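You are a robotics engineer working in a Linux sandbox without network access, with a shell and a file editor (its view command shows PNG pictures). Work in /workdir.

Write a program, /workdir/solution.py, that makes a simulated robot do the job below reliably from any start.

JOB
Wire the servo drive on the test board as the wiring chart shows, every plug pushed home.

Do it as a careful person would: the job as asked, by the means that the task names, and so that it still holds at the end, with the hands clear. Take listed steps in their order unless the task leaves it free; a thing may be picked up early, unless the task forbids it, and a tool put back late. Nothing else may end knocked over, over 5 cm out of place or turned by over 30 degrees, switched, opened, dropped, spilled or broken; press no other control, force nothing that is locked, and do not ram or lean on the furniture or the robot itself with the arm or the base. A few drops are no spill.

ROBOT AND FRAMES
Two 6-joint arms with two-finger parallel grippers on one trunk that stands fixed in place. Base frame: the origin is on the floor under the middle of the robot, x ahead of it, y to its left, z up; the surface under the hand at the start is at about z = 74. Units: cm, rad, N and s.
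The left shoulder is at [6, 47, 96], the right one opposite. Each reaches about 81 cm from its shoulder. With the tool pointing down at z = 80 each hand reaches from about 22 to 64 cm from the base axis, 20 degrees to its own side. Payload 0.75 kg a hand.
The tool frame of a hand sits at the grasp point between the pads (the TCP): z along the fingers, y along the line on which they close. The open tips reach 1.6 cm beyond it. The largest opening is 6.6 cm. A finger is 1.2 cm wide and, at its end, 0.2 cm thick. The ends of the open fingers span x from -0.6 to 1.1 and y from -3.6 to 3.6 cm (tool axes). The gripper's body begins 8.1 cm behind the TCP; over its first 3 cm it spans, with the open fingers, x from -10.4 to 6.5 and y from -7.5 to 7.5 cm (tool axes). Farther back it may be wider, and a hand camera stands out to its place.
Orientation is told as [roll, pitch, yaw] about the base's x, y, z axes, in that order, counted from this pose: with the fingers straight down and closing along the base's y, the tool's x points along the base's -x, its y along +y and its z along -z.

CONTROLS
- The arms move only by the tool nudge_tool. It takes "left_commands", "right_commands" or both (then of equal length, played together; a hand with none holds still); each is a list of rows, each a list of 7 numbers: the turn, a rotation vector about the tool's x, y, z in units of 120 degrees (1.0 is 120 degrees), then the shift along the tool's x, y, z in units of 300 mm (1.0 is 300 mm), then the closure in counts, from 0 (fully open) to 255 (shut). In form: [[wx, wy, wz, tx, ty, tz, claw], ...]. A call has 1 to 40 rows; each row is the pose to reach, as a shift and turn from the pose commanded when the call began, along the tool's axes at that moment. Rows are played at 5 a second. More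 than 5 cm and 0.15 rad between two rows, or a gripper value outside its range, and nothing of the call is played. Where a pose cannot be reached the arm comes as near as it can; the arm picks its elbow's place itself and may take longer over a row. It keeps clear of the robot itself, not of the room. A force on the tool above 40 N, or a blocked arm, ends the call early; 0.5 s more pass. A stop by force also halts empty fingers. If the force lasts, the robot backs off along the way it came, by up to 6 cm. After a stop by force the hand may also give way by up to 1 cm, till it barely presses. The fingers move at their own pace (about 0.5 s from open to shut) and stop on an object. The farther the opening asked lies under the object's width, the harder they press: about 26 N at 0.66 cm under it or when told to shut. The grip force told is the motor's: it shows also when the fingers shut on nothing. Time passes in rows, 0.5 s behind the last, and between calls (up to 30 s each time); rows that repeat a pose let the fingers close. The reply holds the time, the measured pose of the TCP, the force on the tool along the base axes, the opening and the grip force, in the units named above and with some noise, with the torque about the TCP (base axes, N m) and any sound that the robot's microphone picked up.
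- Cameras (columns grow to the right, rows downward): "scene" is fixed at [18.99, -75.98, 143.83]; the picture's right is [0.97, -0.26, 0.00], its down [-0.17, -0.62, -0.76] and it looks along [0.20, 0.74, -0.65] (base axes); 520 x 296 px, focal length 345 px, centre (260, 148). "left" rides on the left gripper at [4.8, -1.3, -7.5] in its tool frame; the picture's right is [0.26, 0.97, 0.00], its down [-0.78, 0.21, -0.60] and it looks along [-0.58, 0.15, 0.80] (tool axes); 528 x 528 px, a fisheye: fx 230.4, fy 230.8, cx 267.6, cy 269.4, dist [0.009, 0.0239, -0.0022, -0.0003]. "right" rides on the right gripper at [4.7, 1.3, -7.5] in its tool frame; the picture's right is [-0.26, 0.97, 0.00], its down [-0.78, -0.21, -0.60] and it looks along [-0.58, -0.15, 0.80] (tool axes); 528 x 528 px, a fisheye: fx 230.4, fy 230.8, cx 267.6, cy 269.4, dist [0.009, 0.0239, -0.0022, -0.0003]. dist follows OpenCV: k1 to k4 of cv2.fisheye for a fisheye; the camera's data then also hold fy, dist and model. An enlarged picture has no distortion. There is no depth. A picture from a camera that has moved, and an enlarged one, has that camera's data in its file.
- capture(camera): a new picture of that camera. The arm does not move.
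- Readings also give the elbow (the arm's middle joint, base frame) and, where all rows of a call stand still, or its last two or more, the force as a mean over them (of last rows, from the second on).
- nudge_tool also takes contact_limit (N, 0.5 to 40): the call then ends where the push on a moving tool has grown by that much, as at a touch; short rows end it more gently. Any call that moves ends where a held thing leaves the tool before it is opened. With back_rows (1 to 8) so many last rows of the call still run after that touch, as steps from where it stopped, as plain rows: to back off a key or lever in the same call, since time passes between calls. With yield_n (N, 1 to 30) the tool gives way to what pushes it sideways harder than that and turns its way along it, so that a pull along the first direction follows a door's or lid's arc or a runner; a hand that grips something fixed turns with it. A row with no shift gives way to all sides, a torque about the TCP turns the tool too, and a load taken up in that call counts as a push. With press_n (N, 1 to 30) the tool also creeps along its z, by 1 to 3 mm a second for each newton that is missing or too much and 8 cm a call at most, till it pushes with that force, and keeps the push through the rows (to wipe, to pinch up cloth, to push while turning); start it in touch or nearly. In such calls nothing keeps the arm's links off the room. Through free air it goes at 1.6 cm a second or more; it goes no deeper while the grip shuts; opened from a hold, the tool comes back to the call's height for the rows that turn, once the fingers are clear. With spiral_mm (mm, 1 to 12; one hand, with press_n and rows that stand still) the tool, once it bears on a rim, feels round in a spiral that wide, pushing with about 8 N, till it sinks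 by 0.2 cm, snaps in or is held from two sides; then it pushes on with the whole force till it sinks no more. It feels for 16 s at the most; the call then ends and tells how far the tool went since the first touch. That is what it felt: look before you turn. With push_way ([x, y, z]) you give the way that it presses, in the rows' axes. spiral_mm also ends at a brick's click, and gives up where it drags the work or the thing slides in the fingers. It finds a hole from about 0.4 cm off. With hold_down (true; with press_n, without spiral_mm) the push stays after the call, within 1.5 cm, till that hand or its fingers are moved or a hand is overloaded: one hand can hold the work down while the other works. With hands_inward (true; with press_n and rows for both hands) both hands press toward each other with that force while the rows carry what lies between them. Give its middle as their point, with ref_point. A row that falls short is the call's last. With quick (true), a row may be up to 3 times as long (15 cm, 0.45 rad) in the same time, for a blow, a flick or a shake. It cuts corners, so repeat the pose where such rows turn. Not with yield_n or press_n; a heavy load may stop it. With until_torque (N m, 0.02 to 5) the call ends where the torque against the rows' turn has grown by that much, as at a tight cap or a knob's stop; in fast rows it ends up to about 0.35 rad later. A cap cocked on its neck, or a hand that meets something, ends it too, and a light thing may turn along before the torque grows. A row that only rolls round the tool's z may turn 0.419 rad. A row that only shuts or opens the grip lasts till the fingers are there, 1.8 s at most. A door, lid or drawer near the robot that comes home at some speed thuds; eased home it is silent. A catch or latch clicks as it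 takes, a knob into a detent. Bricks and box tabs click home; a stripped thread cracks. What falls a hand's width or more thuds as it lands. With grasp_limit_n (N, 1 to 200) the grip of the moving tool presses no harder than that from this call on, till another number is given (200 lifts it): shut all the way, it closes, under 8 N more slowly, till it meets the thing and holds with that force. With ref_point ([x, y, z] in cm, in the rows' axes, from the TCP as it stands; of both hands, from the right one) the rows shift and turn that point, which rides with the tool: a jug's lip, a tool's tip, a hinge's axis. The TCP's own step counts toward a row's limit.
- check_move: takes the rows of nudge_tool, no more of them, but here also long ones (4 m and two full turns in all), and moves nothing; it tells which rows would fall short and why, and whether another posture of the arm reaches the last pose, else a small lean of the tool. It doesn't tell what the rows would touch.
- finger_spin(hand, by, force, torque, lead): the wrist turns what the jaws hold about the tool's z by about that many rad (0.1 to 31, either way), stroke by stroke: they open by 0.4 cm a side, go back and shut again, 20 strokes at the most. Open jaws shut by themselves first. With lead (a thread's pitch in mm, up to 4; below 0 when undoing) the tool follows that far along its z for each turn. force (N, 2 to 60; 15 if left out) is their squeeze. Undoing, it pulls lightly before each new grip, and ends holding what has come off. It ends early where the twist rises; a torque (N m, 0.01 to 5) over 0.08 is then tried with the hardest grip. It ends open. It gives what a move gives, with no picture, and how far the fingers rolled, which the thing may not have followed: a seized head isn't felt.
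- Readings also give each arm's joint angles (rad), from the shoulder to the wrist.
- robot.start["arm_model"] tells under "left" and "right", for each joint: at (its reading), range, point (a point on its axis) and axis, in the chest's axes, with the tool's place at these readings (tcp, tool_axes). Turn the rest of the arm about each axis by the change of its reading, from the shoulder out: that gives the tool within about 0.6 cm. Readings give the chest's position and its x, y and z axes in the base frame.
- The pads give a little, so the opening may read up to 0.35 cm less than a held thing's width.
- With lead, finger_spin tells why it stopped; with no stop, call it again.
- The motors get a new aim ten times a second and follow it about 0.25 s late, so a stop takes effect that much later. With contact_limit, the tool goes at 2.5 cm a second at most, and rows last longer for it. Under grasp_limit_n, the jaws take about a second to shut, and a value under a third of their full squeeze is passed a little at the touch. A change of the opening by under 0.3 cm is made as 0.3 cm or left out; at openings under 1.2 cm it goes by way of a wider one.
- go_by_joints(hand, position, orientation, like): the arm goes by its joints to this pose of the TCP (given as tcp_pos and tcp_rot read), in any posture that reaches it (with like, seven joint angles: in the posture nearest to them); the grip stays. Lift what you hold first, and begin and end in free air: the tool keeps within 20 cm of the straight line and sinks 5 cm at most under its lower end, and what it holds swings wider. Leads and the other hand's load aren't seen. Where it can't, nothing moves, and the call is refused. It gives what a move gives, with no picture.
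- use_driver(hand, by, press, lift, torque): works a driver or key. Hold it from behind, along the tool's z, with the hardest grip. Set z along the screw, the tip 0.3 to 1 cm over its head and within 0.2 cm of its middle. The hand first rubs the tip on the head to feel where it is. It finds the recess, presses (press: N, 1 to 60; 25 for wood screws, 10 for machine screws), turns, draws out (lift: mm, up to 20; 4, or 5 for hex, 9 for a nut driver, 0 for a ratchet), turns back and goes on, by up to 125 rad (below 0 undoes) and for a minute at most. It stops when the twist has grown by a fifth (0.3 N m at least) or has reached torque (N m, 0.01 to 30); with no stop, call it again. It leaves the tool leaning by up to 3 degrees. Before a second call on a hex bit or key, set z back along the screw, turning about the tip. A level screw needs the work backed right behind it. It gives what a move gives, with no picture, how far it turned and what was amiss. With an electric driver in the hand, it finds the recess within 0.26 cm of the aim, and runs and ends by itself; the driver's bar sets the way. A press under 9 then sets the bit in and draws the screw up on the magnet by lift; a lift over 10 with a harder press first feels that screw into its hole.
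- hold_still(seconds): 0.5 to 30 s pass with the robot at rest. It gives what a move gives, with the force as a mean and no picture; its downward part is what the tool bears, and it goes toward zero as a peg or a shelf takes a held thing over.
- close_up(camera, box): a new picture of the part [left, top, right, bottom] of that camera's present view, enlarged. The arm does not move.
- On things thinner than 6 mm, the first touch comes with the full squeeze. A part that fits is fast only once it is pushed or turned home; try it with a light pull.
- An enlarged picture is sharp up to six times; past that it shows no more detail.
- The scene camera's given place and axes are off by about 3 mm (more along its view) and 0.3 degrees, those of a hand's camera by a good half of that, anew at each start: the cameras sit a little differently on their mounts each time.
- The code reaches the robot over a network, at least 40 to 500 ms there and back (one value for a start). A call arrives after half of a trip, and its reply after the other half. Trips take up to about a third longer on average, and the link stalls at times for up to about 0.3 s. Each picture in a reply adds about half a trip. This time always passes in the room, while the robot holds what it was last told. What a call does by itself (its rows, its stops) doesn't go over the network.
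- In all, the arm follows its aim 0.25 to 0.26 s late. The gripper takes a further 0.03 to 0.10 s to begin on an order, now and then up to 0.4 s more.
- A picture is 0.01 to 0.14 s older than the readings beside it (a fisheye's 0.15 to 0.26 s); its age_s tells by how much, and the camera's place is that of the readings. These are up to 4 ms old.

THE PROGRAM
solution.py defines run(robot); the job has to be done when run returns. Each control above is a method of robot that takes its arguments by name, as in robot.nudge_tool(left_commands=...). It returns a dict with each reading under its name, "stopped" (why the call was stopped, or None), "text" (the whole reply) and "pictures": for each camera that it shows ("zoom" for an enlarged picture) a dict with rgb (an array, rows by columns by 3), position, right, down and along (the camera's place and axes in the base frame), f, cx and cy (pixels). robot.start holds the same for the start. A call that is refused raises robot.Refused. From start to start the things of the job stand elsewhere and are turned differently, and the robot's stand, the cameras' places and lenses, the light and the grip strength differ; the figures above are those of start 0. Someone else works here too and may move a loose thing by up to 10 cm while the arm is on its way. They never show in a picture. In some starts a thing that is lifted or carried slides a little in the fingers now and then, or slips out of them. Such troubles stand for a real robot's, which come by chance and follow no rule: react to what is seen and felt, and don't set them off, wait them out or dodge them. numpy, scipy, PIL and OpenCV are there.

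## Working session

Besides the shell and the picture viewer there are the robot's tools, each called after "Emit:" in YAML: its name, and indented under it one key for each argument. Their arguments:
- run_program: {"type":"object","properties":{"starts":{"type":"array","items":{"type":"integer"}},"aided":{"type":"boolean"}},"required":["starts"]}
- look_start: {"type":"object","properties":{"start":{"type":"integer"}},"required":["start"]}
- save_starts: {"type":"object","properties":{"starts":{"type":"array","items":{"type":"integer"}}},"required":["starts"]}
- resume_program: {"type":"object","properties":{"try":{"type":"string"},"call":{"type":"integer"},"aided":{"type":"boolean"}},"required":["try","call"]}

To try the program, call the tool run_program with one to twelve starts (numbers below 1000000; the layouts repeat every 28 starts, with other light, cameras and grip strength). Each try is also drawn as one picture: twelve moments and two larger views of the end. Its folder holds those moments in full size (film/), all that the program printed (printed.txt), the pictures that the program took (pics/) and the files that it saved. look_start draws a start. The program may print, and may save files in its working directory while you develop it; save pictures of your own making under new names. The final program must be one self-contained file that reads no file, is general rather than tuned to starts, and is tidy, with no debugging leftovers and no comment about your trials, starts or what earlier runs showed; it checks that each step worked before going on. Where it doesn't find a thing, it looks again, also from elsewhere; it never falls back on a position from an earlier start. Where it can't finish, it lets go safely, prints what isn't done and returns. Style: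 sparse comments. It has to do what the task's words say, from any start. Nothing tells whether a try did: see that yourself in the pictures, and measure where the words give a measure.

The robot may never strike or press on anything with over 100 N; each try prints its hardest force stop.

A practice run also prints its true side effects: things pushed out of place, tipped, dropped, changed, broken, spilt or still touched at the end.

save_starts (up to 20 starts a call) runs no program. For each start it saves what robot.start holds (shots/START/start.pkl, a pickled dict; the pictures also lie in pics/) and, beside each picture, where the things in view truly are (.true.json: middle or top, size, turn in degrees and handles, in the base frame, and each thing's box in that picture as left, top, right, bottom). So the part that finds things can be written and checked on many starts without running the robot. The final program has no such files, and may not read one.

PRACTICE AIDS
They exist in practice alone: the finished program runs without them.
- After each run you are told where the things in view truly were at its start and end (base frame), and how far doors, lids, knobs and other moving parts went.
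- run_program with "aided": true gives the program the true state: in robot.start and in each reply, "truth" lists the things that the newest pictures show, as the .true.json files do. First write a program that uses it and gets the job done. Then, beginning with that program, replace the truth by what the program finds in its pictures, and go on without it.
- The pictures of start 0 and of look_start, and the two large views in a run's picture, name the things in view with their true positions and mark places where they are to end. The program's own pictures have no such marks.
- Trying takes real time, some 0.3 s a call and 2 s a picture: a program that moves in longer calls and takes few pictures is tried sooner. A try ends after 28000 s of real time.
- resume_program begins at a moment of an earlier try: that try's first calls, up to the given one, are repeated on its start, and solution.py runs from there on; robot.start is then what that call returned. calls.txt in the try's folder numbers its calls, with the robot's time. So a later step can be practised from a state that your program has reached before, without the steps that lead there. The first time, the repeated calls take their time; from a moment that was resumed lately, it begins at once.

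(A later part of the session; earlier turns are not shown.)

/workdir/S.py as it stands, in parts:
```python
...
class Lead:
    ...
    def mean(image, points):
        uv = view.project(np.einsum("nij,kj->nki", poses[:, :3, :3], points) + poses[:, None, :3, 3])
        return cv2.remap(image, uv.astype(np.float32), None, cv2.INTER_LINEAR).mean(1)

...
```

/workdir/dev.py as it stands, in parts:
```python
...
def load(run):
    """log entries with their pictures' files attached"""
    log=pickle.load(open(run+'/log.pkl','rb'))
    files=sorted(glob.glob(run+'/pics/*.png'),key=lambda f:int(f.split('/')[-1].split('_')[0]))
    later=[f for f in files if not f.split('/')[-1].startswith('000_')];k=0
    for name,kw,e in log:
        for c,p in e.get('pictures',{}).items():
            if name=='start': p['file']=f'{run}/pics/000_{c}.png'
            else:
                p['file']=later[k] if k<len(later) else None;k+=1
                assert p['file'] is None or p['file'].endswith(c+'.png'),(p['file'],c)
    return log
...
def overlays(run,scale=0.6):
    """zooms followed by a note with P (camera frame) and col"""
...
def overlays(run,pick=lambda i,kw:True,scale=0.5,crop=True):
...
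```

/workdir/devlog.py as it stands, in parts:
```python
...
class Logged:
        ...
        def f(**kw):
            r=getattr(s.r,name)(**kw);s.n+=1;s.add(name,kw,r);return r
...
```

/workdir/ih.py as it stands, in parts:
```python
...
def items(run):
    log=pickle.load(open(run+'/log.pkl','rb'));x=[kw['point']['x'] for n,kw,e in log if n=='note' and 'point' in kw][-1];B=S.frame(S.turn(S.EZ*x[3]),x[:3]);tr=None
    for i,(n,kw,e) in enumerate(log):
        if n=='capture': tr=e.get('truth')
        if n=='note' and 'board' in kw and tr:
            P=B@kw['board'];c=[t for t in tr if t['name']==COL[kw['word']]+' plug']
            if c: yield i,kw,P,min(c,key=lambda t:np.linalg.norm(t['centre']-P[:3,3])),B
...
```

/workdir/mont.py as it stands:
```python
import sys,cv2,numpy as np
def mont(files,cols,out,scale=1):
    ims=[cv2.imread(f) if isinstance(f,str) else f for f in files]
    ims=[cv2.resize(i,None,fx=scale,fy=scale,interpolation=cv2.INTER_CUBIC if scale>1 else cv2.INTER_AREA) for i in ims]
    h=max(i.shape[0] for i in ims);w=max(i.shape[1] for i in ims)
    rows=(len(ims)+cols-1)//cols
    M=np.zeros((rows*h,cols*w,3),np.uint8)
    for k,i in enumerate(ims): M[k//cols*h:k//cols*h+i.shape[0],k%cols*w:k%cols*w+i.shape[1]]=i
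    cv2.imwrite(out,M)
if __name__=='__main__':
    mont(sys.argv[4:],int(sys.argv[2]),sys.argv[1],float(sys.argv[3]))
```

```bash
cd /workdir && cat > z9.py <<'E'
import sys,re,glob,numpy as np
rows=[]
for run in [r for a in sys.argv[1:] for r in sorted(glob.glob(f'runs/{a}*'))]:
    cur=None
    for l in open(run+'/o.txt'):
        l=l.replace('np.float64','')
        if l.startswith('PLAN'):
            w=l.split();cur=dict(run=run[9:],col=w[1],y=float(w[2]),hand=w[3][0],lean=float(w[4].strip('[,')),rs='RESEAT' in l,F=[],t0=None,ext=0,bias=0,sink=0,line=l)
        if cur is None: continue
        m=re.search(r"'bias': \(([-\d.]+)\), 'sink': \(([-\d.]+)\)} ?([\d.]*)",l)
        if m: cur.update(bias=float(m[1]),sink=float(m[2]),ext=float(m[3] or 0))
        t=re.search(r"T\[(.*?)\] (-?\d+) (\d+)",l)
        if l.startswith('grip'): cur['w']=float(l.split()[1])
        if l.startswith('  run') and t: cur['t0']=int(t[3]);cur['y0']=(int(t[2])+90)%180-90
        if l.startswith('  F') and t:
            v=[np.array(x.split(),float) for x in re.findall(r'\[([-\d. e+]+)\]',l)]
            cur['F'].append((int(l.split()[0][1:]),int(t[3]),(int(t[2])+90)%180-90,v[0],v[1],v[2],v[3]))
        if l.startswith('push') and cur['F']: cur['snap']='SNAP' in l;rows.append(cur)
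if __name__=='__main__':
  R=[r for r in rows if not r['rs'] and r['w']>1.35]
  def show(key):
    for k in sorted(set(map(key,R))):
        S=[r for r in R if key(r)==k];print(' ',k,len(S),'snap %.2f'%np.mean([r['snap'] for r in S]),'t0 %.1f'%np.mean([r['t0'] for r in S]),'tend %.1f'%np.mean([r['F'][-1][1] for r in S]),'F %.1f'%np.mean([r['F'][-1][0] for r in S if r['snap']] or [0]))
  for n,key in dict(bias=lambda r:r['bias'],sink=lambda r:r['sink'],t0=lambda r:r['t0'],ext=lambda r:int(r['ext']/3)*3,col=lambda r:r['col'],lean=lambda r:r['lean'],hand=lambda r:r['hand']).items(): print(n);show(key)
  for r in R:
    if not r['snap']: print(r['run'],r['col'],r['y'],r['hand'],r['lean'],r['ext'],r['bias'],r['sink'],'t0',r['t0'],r['y0'],'|',' '.join(f'{f[0]}:{f[1]}/{f[2]}' for f in r['F']),r['F'][-1][3],r['F'][-2][5] if len(r['F'])>1 else '')
E
python3 z9.py 020
```

```text
bias
  0.02 34 snap 0.97 t0 90.2 tend 89.8 F 18.5
  0.045 42 snap 0.79 t0 92.1 tend 91.5 F 18.4
  0.07 30 snap 0.63 t0 96.9 tend 96.1 F 19.6
sink
  0.0 39 snap 0.95 t0 91.6 tend 90.5 F 19.8
  0.1 38 snap 0.74 t0 94.5 tend 94.1 F 17.9
  0.2 29 snap 0.69 t0 92.4 tend 92.3 F 17.7
t0
  88 3 snap 1.00 t0 88.0 tend 88.3 F 19.0
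  89 4 snap 0.75 t0 89.0 tend 88.8 F 17.0
  90 18 snap 1.00 t0 90.0 tend 89.2 F 18.3
  91 20 snap 1.00 t0 91.0 tend 90.3 F 18.9
  92 21 snap 0.86 t0 92.0 tend 91.6 F 17.8
  93 19 snap 0.79 t0 93.0 tend 92.6 F 18.6
  94 12 snap 0.50 t0 94.0 tend 93.2 F 19.5
  95 2 snap 0.50 t0 95.0 tend 96.0 F 18.0
  96 2 snap 0.00 t0 96.0 tend 96.0 F 0.0
  97 1 snap 0.00 t0 97.0 tend 96.0 F 0.0
  100 3 snap 0.33 t0 100.0 tend 96.7 F 36.0
  176 1 snap 0.00 t0 176.0 tend 176.0 F 0.0
ext
  27 2 snap 0.00 t0 94.0 tend 97.5 F 0.0
  30 6 snap 1.00 t0 92.0 tend 90.7 F 18.0
  33 7 snap 1.00 t0 92.4 tend 91.3 F 19.7
  36 14 snap 0.79 t0 92.1 tend 92.4 F 18.0
  39 12 snap 1.00 t0 92.2 tend 91.0 F 19.8
  42 8 snap 1.00 t0 91.2 tend 90.6 F 16.5
  45 13 snap 0.62 t0 99.0 tend 98.0 F 18.4
  48 19 snap 0.89 t0 91.7 tend 91.1 F 19.1
  51 19 snap 0.63 t0 91.9 tend 91.5 F 20.0
  54 5 snap 0.60 t0 92.6 tend 91.2 F 16.0
  57 1 snap 1.00 t0 91.0 tend 91.0 F 15.0
col
  black 21 snap 0.76 t0 91.6 tend 90.3 F 19.5
  blue 20 snap 0.85 t0 96.5 tend 96.2 F 17.8
  green 24 snap 0.75 t0 92.8 tend 92.1 F 18.8
  red 22 snap 0.73 t0 91.7 tend 92.1 F 18.6
  yellow 19 snap 0.95 t0 91.7 tend 90.7 F 18.7
lean
  0.3 8 snap 0.75 t0 92.0 tend 91.6 F 20.0
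  0.4 7 snap 1.00 t0 91.0 tend 89.9 F 19.7
  0.5 69 snap 0.90 t0 93.1 tend 92.4 F 18.6
  0.6 10 snap 0.30 t0 93.4 tend 93.8 F 18.0
  0.72 12 snap 0.58 t0 92.8 tend 92.2 F 17.1
hand
  l 44 snap 0.84 t0 91.5 tend 90.4 F 19.1
  r 62 snap 0.77 t0 93.8 tend 93.5 F 18.4
start0 black 9.2 l 0.72 54.1 0.045 0.1 t0 93 0 | 12:91/0 15:91/1 18:91/1 21:91/1 24:91/1 27:91/1 [ 0.54 -0.03 -0.01] [-31.  -1.   3.]
start0 red 0.0 r 0.6 51.7 0.045 0.2 t0 92 1 | 12:96/0 15:96/0 18:96/0 21:96/0 24:96/0 [ 0.78  0.05 -0.18] [-35.  -8.   7.]
start1 green -27.09 r 0.3 49.2 0.02 0.2 t0 93 -2 | 12:93/-3 15:93/-3 18:93/-3 21:93/-4 24:93/-4 27:94/-4 30:94/-4 33:94/-5 36:94/-5 [0.61 0.04 0.12] [-33.  18.   8.]
start1 red -35.53 r 0.5 38.6 0.07 0.1 t0 100 7 | 12:105/9 15:105/9 18:105/9 21:104/9 24:104/9 27:104/9 30:104/9 33:103/8 [ 0.4  -0.12 -0.1 ] [-35.   2.  -0.]
start10 green -4.6 r 0.6 48.7 0.07 0.0 t0 96 -4 | 12:96/-4 15:96/-4 18:96/-4 21:96/-4 24:96/-4 27:96/-4 [ 0.6   0.06 -0.04] [-37. -10.   3.]
start16 blue -9.2 r 0.5 47.6 0.07 0.1 t0 176 28 | 12:176/27 15:176/27 18:176/27 21:176/27 [ 0.39 -0.03 -0.06] [-36. -10.   9.]
start16 red -35.53 r 0.72 27.3 0.07 0.1 t0 95 1 | 12:98/2 15:98/2 18:98/2 21:98/2 24:98/2 27:98/2 30:98/2 33:98/2 [ 0.71 -0.   -0.3 ] [-37.   1.  -1.]
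start16 red 0.0 r 0.6 53.3 0.07 0.2 t0 94 -2 | 12:94/-2 15:94/-2 18:94/-2 21:94/-2 24:94/-2 27:94/-2 30:94/-2 [0.79 0.02 0.05] [-38.  -5.   7.]
start4 black 9.2 l 0.5 45.7 0.045 0.0 t0 89 1 | 12:88/1 15:88/1 18:88/1 21:88/1 24:88/1 27:88/1 [ 0.89  0.06 -0.09] [-38.   6.   0.]
start5 blue -9.2 r 0.6 52.3 0.045 0.1 t0 97 0 | 12:96/0 15:96/0 18:96/0 21:96/-1 24:96/-1 [0.56 0.06 0.05] [-36. -10.   5.]
start5 green -4.6 r 0.72 55.3 0.07 0.2 t0 94 -1 | 12:94/-1 15:94/-1 18:94/-1 21:94/-2 [0.65 0.02 0.01] [-26.  -4.   4.]
start6 blue -19.12 r 0.5 36.1 0.07 0.2 t0 94 -2 | 12:97/-3 15:98/-3 18:98/-3 21:97/-3 24:97/-4 27:97/-3 30:97/-3 33:94/-2 [ 1.66  0.01 -0.03] [-36.   2.   6.]
start6 green -4.6 r 0.5 46.4 0.07 0.2 t0 94 0 | 12:94/0 15:94/0 18:94/0 21:94/0 [ 0.77  0.02 -0.02] [-36. -11.  11.]
start6 red -35.53 r 0.6 29.4 0.045 0.2 t0 93 14 | 12:96/26 15:96/29 18:96/29 21:97/30 [ 0.82 -0.08 -0.18] [-36.  -4.  14.]
start7 black 9.2 l 0.5 45.8 0.07 0.2 t0 94 -1 | 12:96/3 15:96/3 18:95/4 21:95/3 24:94/4 27:94/4 30:94/4 [ 0.77 -0.07 -0.06] [-38.   4.   7.]
start7 green -4.6 r 0.72 52.7 0.07 0.1 t0 94 -1 | 12:94/-1 15:94/-1 18:94/-1 21:94/-1 [0.79 0.04 0.  ] [-28.  -7.   7.]
start8 yellow 4.6 l 0.72 46.5 0.07 0.1 t0 100 2 | 12:97/2 15:96/3 18:96/3 21:96/4 24:96/4 [0.67 0.01 0.06] [-35.   9.   8.]
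start8 green -4.6 r 0.6 53.2 0.045 0.1 t0 96 -3 | 12:95/-3 15:96/-3 18:96/-3 21:96/-4 [ 0.81 -0.01  0.05] [-29.  -6.   5.]
start8 black 25.87 l 0.3 37.0 0.045 0.1 t0 92 2 | 12:92/2 15:92/2 18:92/1 21:93/2 24:93/1 27:93/3 [ 0.24 -0.08 -0.13] [-39.  -8.   3.]
start8 red 0.0 l 0.5 52.5 0.045 0.1 t0 92 0 | 12:91/0 15:91/0 18:91/0 21:91/0 24:91/1 27:91/1 [ 0.95  0.03 -0.01] [-31.   1.   6.]
start9 black 9.2 l 0.6 52.2 0.045 0.2 t0 93 -1 | 12:92/0 15:93/0 18:93/1 21:93/1 24:93/1 27:93/1 30:93/1 [ 0.68 -0.04 -0.03] [-32.  -1.   5.]
```

```bash
cd /workdir && grep -h "^examine" runs/020_*/o.txt | grep -v " True " | cut -c9-140 | awk '{print}' | head -70; grep -h "^examine" runs/020_*/o.txt | grep " True " | python3 -c "
import sys,re,numpy as np,collections
np.set_printoptions(precision=2,suppress=True,linewidth=200)
D=collections.defaultdict(list)
for l in sys.stdin: D[l.split()[1]].append([float(x) for x in re.findall(r'-?\d+\.?\d*',l.split('True')[1].split('T[')[0])])
for c,R in D.items(): print(c,len(R));print(np.percentile(R,[0,50,100],axis=0))"
```

```text
black 9.2 False [-0.22 -0.02 -0.08  0.   -0.03  0.01] 0.53 0.33 T[ 0.84  0.56 -0.1 ] 1 91
black 9.2 False [-0.22  0.1  -0.02 -0.   -0.   -0.04] 0.27 -0.2 T[ 0.95  0.66 -0.19] -2 93
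red 0.0 False [-0.35  0.05 -0.25 -0.   -0.09 -0.02] 0.78 0.76 T[ 0.78  0.57 -0.3 ] -0 96
red 0.0 False [-0.32  0.03 -0.32 -0.   -0.12 -0.01] 0.86 0.66 T[ 0.88  0.57 -0.3 ] -0 96
red 0.0 False [-0.29 -0.   -0.26 -0.   -0.1  -0.  ] 0.75 0.62 T[ 0.88  0.57 -0.3 ] 1 96
red 0.0 False [-0.27  0.01 -0.29  0.   -0.11 -0.  ] 0.86 0.73 T[ 0.89  0.57 -0.3 ] -0 96
blue -19.12 None [-0.2  0.   0.   0.   0.   0. ] 0.0 -0.3 T[ 1.43 10.62 -0.1 ] 187 91
black 9.2 None [-0.02 -0.08 -0.17  0.   -0.06  0.03] 0.35 -0.11 T[ 0.97  0.49 -0.21] 3 92
green -27.09 False [-0.14  0.17 -0.12 -0.   -0.05 -0.07] 0.96 0.43 T[ 0.07 -0.09 -0.29] 174 92
green -27.09 False [-0.13  0.1  -0.23 -0.   -0.09 -0.04] 0.93 0.64 T[ 0.08 -0.19 -0.39] 174 94
red -35.53 False [-0.59 -0.05 -0.24 -0.   -0.1   0.  ] 0.79 0.58 T[-0.39 -0.37 -0.39] 3 95
red -35.53 False [-0.27 -0.07 -0.17 -0.   -0.07  0.01] 0.77 0.6 T[-0.09 -0.37 -0.39] 3 95
red -35.53 False [-0.24 -0.08 -0.11 -0.   -0.06  0.01] 0.79 0.65 T[ 0.01 -0.37 -0.29] 2 93
green -4.6 False [-0.25  0.03 -0.28  0.   -0.11 -0.02] 0.79 0.77 T[ 1.05  0.35 -0.37] -4 96
blue -9.2 False [-0.4   0.   -0.02 -0.   -0.01 -0.  ] 0.03 -0.36 T[ 0.37  1.04 -2.64] 68 115
red -35.53 False [-0.31 -0.02 -0.34 -0.   -0.13  0.01] 0.79 0.62 T[ 0.63 -0.04 -0.15] 2 98
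red -35.53 False [-0.47  0.04 -0.34 -0.   -0.13 -0.01] 0.77 0.77 T[ 0.63 -0.04 -0.15] 1 98
red -35.53 False [-0.43  0.01 -0.34 -0.   -0.13  0.  ] 0.76 0.76 T[ 0.73 -0.04 -0.15] 2 98
red 0.0 False [-0.14  0.03 -0.12  0.   -0.06 -0.01] 0.84 0.61 T[1.   0.03 0.06] -2 93
blue -9.2 None [-0.3  -0.01 -0.01 -0.   -0.    0.  ] 0.05 -0.36 T[ 0.28  1.03 -2.64] 67 115
yellow 4.6 False [-0.15 -0.03  0.   -0.    0.    0.01] 0.03 -0.35 T[-2.53 -7.47 -3.2 ] -47 90
yellow 4.6 False [-0.2  0.  -0.   0.   0.   0. ] 0.0 -0.46 T[-0.93 -7.29 -3.2 ] -35 90
yellow 20.87 False [-0.22 -0.02 -0.    0.   -0.    0.01] 0.03 -0.23 T[-10.6   -5.34  -3.1 ] 95 90
yellow 20.87 False [-0.23 -0.02 -0.01 -0.   -0.    0.01] 0.03 -0.21 T[-9.7  -5.74 -3.1 ] 106 90
yellow 20.87 False [ 0.06 -0.    0.03  0.    0.01  0.  ] 0.03 -0.22 T[-8.   -5.14 -3.1 ] 111 90
yellow 4.6 False [-0.32 -0.02 -0.03 -0.   -0.01  0.01] 0.01 -0.25 T[-0.31  0.03 -3.19] -21 90
yellow 4.6 False [-0.27 -0.   -0.01 -0.   -0.    0.  ] 0.0 -0.32 T[-0.02 -3.08 -3.2 ] -18 90
yellow 20.87 False [-0.48 -0.02 -0.04 -0.   -0.02  0.01] 0.02 -0.41 T[-5.12 -3.54 -3.1 ] 152 90
yellow 4.6 None [-0.18  0.    0.    0.    0.   -0.  ] 0.02 -0.4 T[-1.18 -8.03 -3.36] -10 85
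black 9.2 False [-0.05  0.01 -0.02 -0.   -0.01  0.01] 0.51 -0.1 T[1.37 0.07 0.13] 1 88
blue -19.12 None [-0.2  0.   0.   0.   0.   0. ] 0.0 -0.3 T[ 1.76 10.04 -0.05] 191 92
blue -9.2 False [-0.4   0.04 -0.16 -0.   -0.06 -0.02] 0.74 0.56 T[ 0.68  0.16 -0.12] -1 96
green -4.6 False [-0.16  0.04 -0.23 -0.   -0.09 -0.01] 0.95 0.6 T[ 0.76  0.18 -0.1 ] -2 94
green -4.6 False [-0.17 -0.   -0.33  0.   -0.13 -0.  ] 0.86 0.6 T[ 0.75  0.18 -0.09] -2 96
green -4.6 False [-0.23  0.12 -0.26  0.   -0.11 -0.05] 0.91 0.6 T[ 0.65  0.28 -0.09] -4 96
green -4.6 False [-0.21  0.   -0.29 -0.   -0.12  0.  ] 0.86 0.6 T[ 0.65  0.18 -0.09] -2 97
green -4.6 False [-0.23  0.09 -0.27  0.   -0.11 -0.04] 0.88 0.8 T[ 0.66  0.28 -0.07] -4 96
yellow 20.87 None [-0.25  0.   -0.01 -0.   -0.01 -0.  ] 0.06 -0.27 T[-1.38  0.7  -3.37] 26 90
black 25.87 None [-0.16  0.02  0.   -0.    0.   -0.01] 0.17 -0.1 T[-1.52  3.29 -3.37] 35 90
blue -19.12 False [-0.26  0.04 -0.12  0.   -0.05 -0.  ] 0.95 0.56 T[ 1.01  0.42 -0.1 ] -1 93
green -4.6 False [-0.17  0.02 -0.19  0.   -0.07 -0.01] 0.81 0.75 T[ 0.91  0.37 -0.1 ] 0 93
red -35.53 False [-0.31 -0.03 -0.22 -0.   -0.08  0.01] 0.68 0.64 T[ 0.97  0.27 -0.2 ] 210 96
black 25.87 None [-0.16 -0.    0.   -0.    0.    0.  ] 0.17 -0.18 T[-0.9   4.86 -3.5 ] 79 90
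black 9.2 False [-0.09 -0.14 -0.14 -0.   -0.05  0.05] 0.28 -0.14 T[ 1.03 -0.14 -0.07] 4 93
green -4.6 False [-0.09  0.04 -0.24  0.   -0.09 -0.01] 0.91 0.55 T[ 0.94 -0.   -0.08] -1 93
green -4.6 False [-0.08  0.04 -0.26  0.   -0.1  -0.01] 0.93 0.66 T[ 0.94 -0.01 -0.08] -1 93
black 9.2 None [-0.   -0.13 -0.12 -0.   -0.04  0.05] 0.71 -0.01 T[ 1.   -0.12  0.03] 4 91
yellow 4.6 False [-0.49 -0.11 -0.1   0.   -0.03  0.05] 0.8 0.78 T[ 1.2   0.33 -0.03] 4 94
yellow 4.6 False [-0.45 -0.04 -0.08 -0.   -0.03  0.02] 0.86 0.81 T[1.23 0.39 0.08] 2 94
green -4.6 False [-0.23 -0.   -0.32 -0.   -0.13  0.  ] 0.89 0.67 T[ 1.42  0.45 -0.  ] -3 96
green -4.6 False [-0.21  0.01 -0.31 -0.   -0.12 -0.01] 0.95 0.61 T[ 1.42  0.45 -0.  ] -3 96
green -4.6 False [-0.22  0.08 -0.32  0.   -0.12 -0.04] 0.89 0.63 T[ 1.42  0.55 -0.01] -5 96
green -4.6 False [-0.26  0.11 -0.32  0.   -0.13 -0.05] 0.89 0.66 T[ 1.42  0.56 -0.11] -7 97
black 25.87 False [-0.11  0.07  0.01 -0.    0.   -0.02] 0.26 -0.27 T[-1.44 -0.94 -2.3 ] 26 63
red 0.0 False [-0.15 -0.02 -0.01 -0.   -0.01  0.01] 0.89 0.61 T[1.57 0.44 0.11] 1 91
black 9.2 False [-0.1  -0.01 -0.08  0.   -0.03  0.01] 0.27 -0.25 T[ 0.66 -0.22 -0.07] 1 93
black 9.2 None [-0.09 -0.07 -0.09 -0.   -0.03  0.02] 0.26 -0.21 T[ 0.67 -0.27 -0.06] 3 92
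yellow 20.87 None [-0.25  0.   -0.01 -0.   -0.   -0.  ] 0.03 -0.2 T[  0.16 -14.74  -3.46] 238 90
red 16
[[ 0.03 -0.03 -0.13  0.   -0.05 -0.01  0.64  0.62]
 [ 0.12  0.   -0.07 -0.   -0.03  0.    0.87  0.69]
 [ 0.21  0.02  0.09  0.    0.02  0.01  0.96  0.71]]
green 15
[[ 0.05 -0.1  -0.24  0.   -0.09 -0.05  0.67  0.64]
 [ 0.19  0.01 -0.14  0.   -0.06  0.    0.88  0.77]
 [ 0.25  0.12 -0.02  0.   -0.01  0.04  0.96  0.8 ]]
blue 13
[[-0.02  0.01 -0.19  0.   -0.07 -0.03  0.63  0.57]
 [ 0.1   0.02 -0.09  0.   -0.04  0.    0.82  0.64]
 [ 0.21  0.08  0.01  0.    0.    0.01  0.95  0.76]]
yellow 13
[[-0.11 -0.11 -0.14  0.   -0.05 -0.03  0.67  0.68]
 [ 0.02 -0.01  0.    0.    0.    0.01  0.8   0.84]
 [ 0.16  0.08  0.12  0.    0.03  0.05  0.91  0.92]]
black 11
[[-0.06 -0.1  -0.24  0.   -0.09 -0.01  0.35 -0.24]
 [ 0.17  0.   -0.14  0.   -0.05  0.    0.63 -0.05]
 [ 0.31  0.04  0.06  0.    0.02  0.05  0.76  0.17]]
```

```bash
cd /workdir && python3 - <<'E'
from dev import *
ims=[]
for r in (0,7,9,5):
    o=overlays(f'runs/020_start{r}',lambda i,kw:'socket' in kw and (kw['word'] in('POWER',) or kw['socket'] in(-4.6,)),0.5)
    ims+=o[-6:]+[o[0]*0]*(6-len(o[-6:]))
mont(ims,6,'v/a.png')
E
```

```text
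(no output)
```

View /workdir/v/a.png

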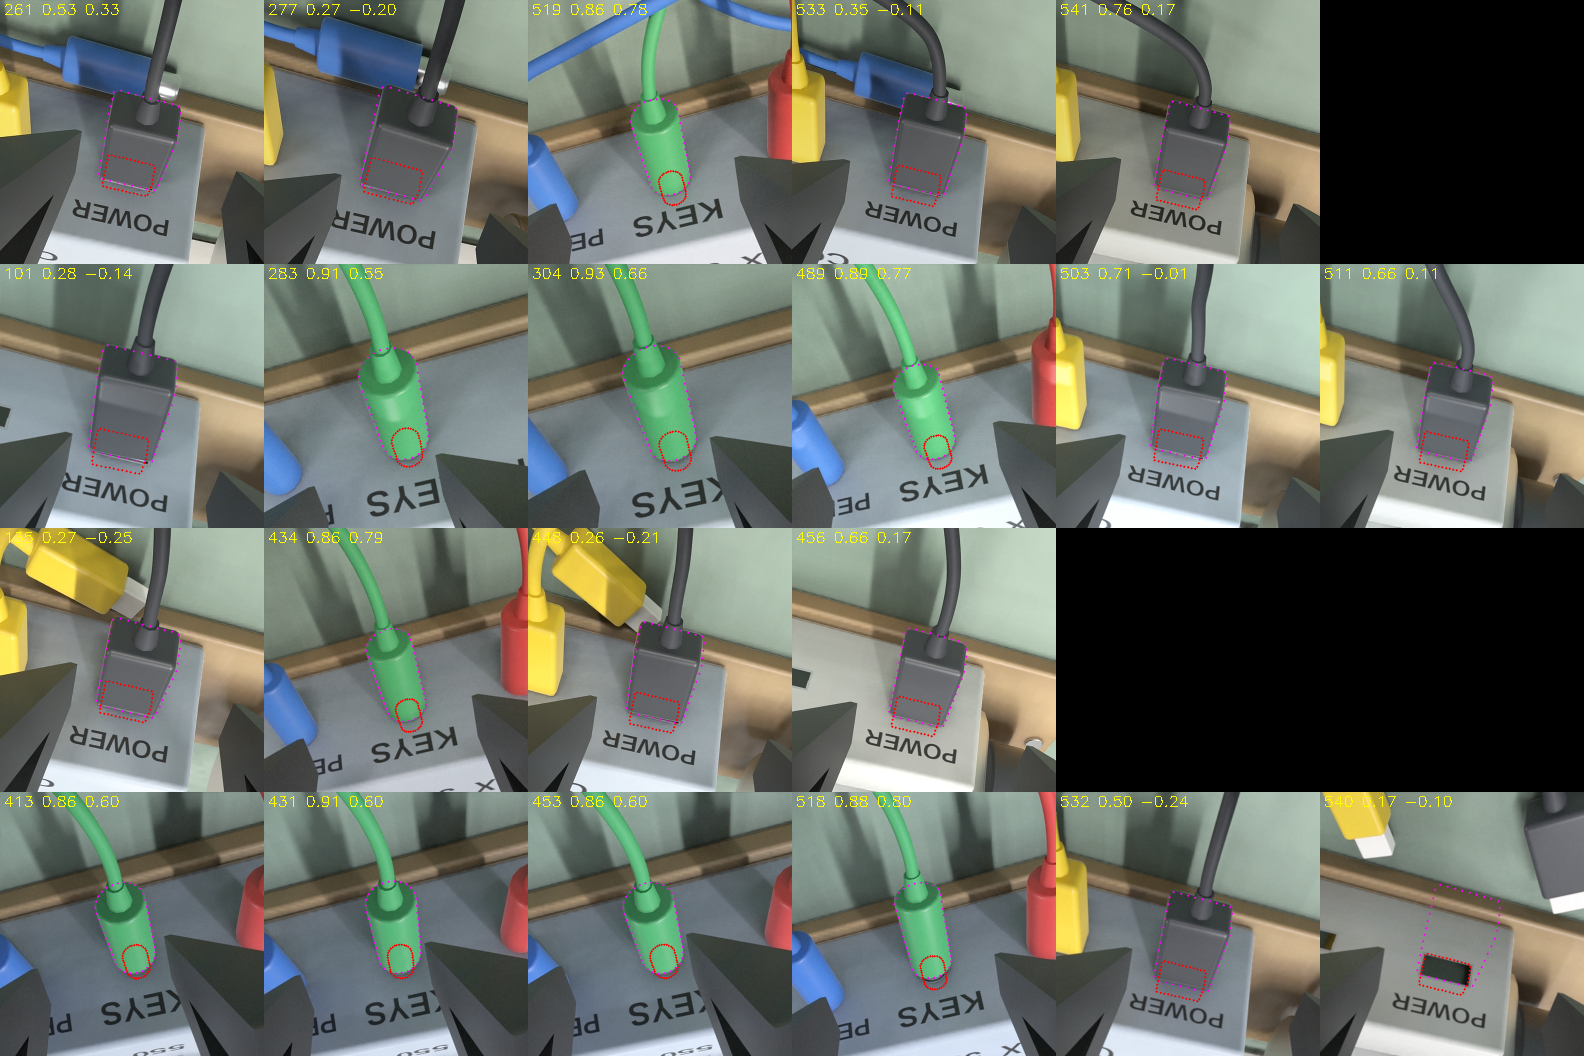

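```bash
cd /workdir && cat > pic.py <<'E'
import sys
from dev import *
# pic.py cols scale run:call ...   first picture at or after that call
cache={};ims=[]
for a in sys.argv[3:]:
    r,c=a.split(':');r='runs/'+r.replace('s','_start')
    log=cache.setdefault(r,None) or [x for x in load(r) if x[0]!='note'];cache[r]=log
    i,f=[(i,p['file']) for i,(n,kw,e) in enumerate(log) if i>=int(c) for p in e.get('pictures',{}).values()][0]
    im=cv2.imread(f);cv2.putText(im,f"{r[9:]} {i}",(3,20),0,0.7,(0,255,255),2);ims.append(im)
mont(ims,int(sys.argv[1]),'v/a.png',float(sys.argv[2]))
E
python3 pic.py 4 0.75 020s0:28 020s0:59 020s0:90 020s0:122 020s4:28 020s4:116 020s4:146 020s4:175 020s10:302 020s10:334 020s10:343 020s10:407
```

```text
(no output)
```

View /workdir/v/a.png

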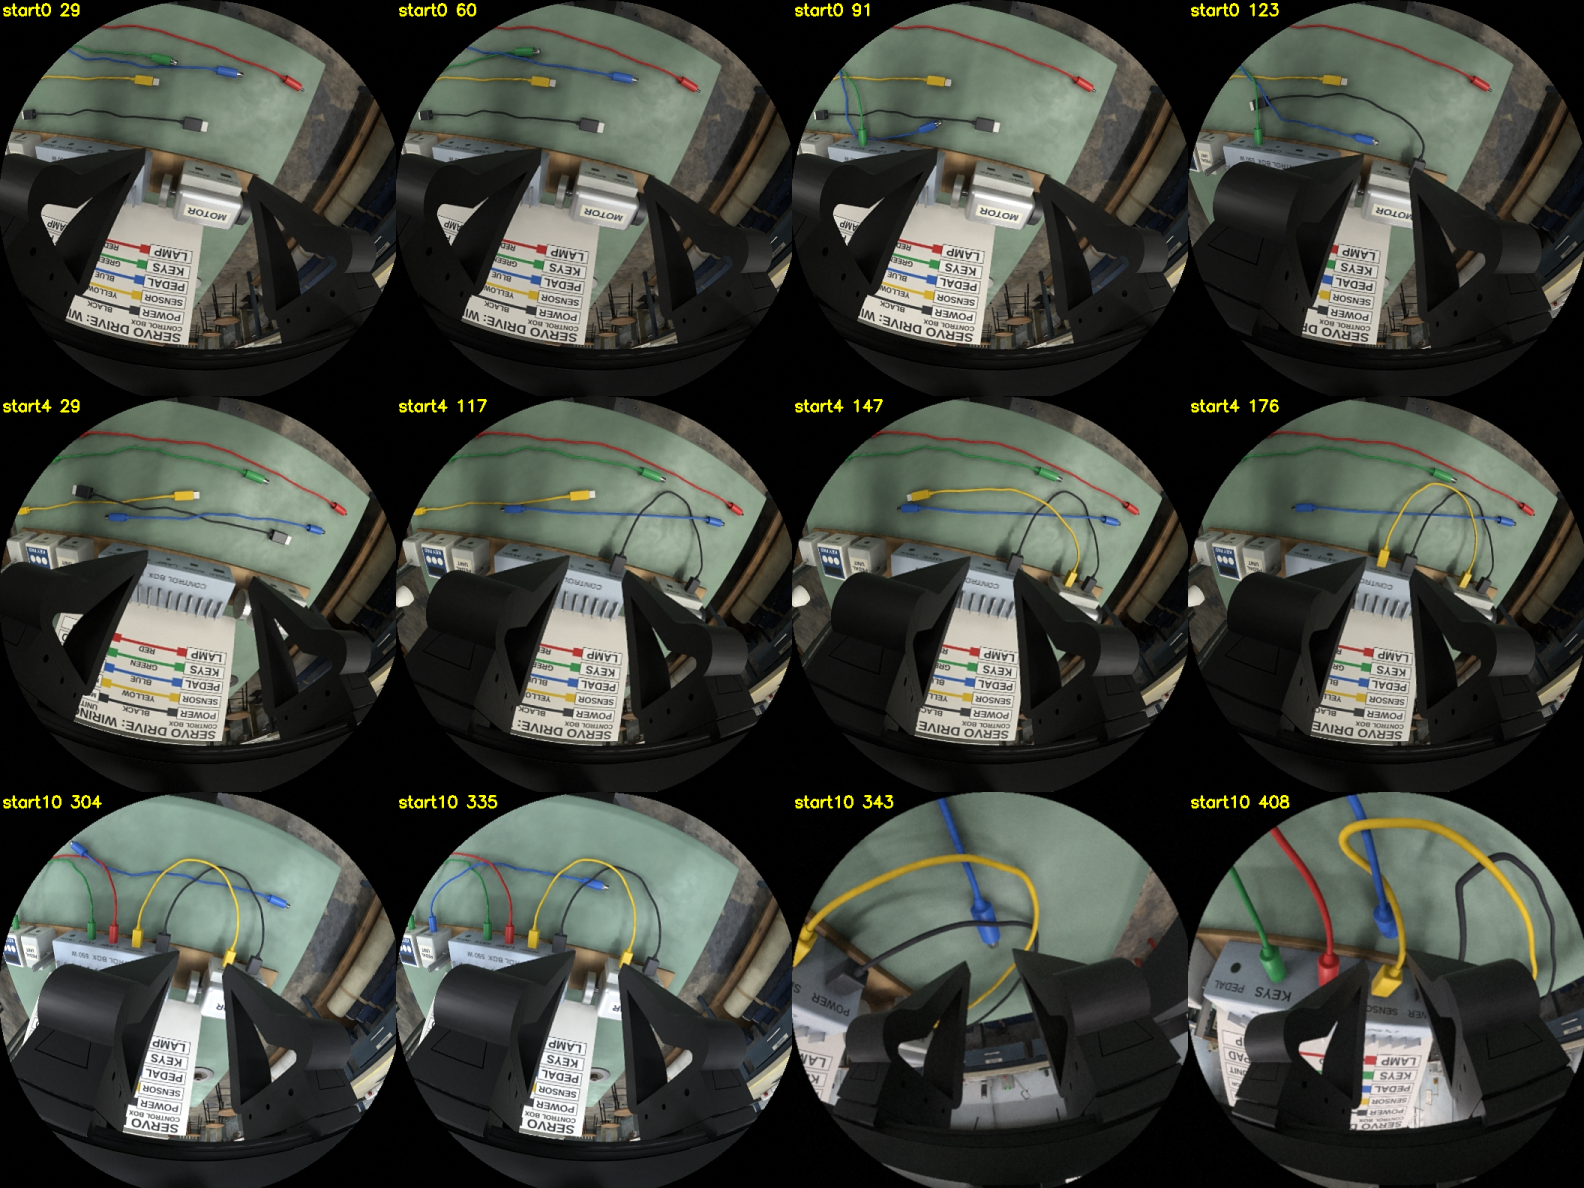

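```bash
cd /workdir && awk '/== call 391/,/TROUBLE/' runs/020_start1/o.txt | cut -c1-150 | head -24; python3 pic.py 4 0.75 020s1:392 020s1:401 020s1:408 020s1:410 020s2:28 020s2:59 020s2:88 020s8:463 020s3:207 020s3:215 020s16:190 020s9:128
```

```text
== call 391 t=605 cpu=25 home 7
  red 1.03 [-24.41 -18.35] -1.6 -35.53 cost 3.3 clutter 0.08
  red 0.97 [-23.28  33.63] 1.56 0.0 cost 3.2 clutter 0.09
  blue 0.89 [-15.57   9.09] 2.4 -9.2 cost 2.3 clutter 0.09
   effort -9.2 1.93 0.31
   effort 0.0 0.44 0.44
PLAN red 0.0 left [0.72, 0, 0, -0.55, 1.3, 0.0] direct
close [-0.05  0.22 -0.16  0.   -0.01 -0.01] 0.71 0.64
along [(-0.55, 0.0), (-0.1, 0.01), (-1.0, 0.01), (0.35, 0.03)]
down [ 0.22 -0.19 -0.17  0.01  0.01  0.  ] dz -0.02 [-4.58  4.22  5.6 ] None
grip 1.46 None
EXP {'bias': np.float64(0.02), 'sink': np.float64(0.1)} 53.2
in hand [-0.32  0.17  0.15 -0.    0.02  0.01] 0.58 4 1.46
  run [-0.88 -0.25 -0.05] T[-1.35 -0.5  -0.29] -0 92
  run [-0.9  -0.01  0.02] T[-1.34 -0.3  -0.29] -0 92
  in [-0.57 -0.04 -0.08] T[-1.04 -0.3  -0.39] -0 92
  E4 [-0.29 -0.03 -0.01] [-22.  12.  10.] T[-0.74 -0.3  -0.29] -0 91 
  E8 [-0.11  0.06  0.07] [-26.  13.  10.] T[-0.54 -0.2  -0.19] -0 91 
enter 8 -0.11
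in hand [-0.39  0.13  0.19  0.    0.   -0.  ] 0.44 4 1.46
  run [-0.83  0.23 -0.1 ] T[-1.14  0.   -0.49] 1 91
  run [-0.86 -0.1   0.03] T[-1.24 -0.3  -0.29] 1 91
  run [-0.84 -0.08 -0.  ] T[-1.14 -0.3  -0.39] 1 91
  run [-0.79  0.06  0.01] T[-1.14 -0.2  -0.29] 1 91
```

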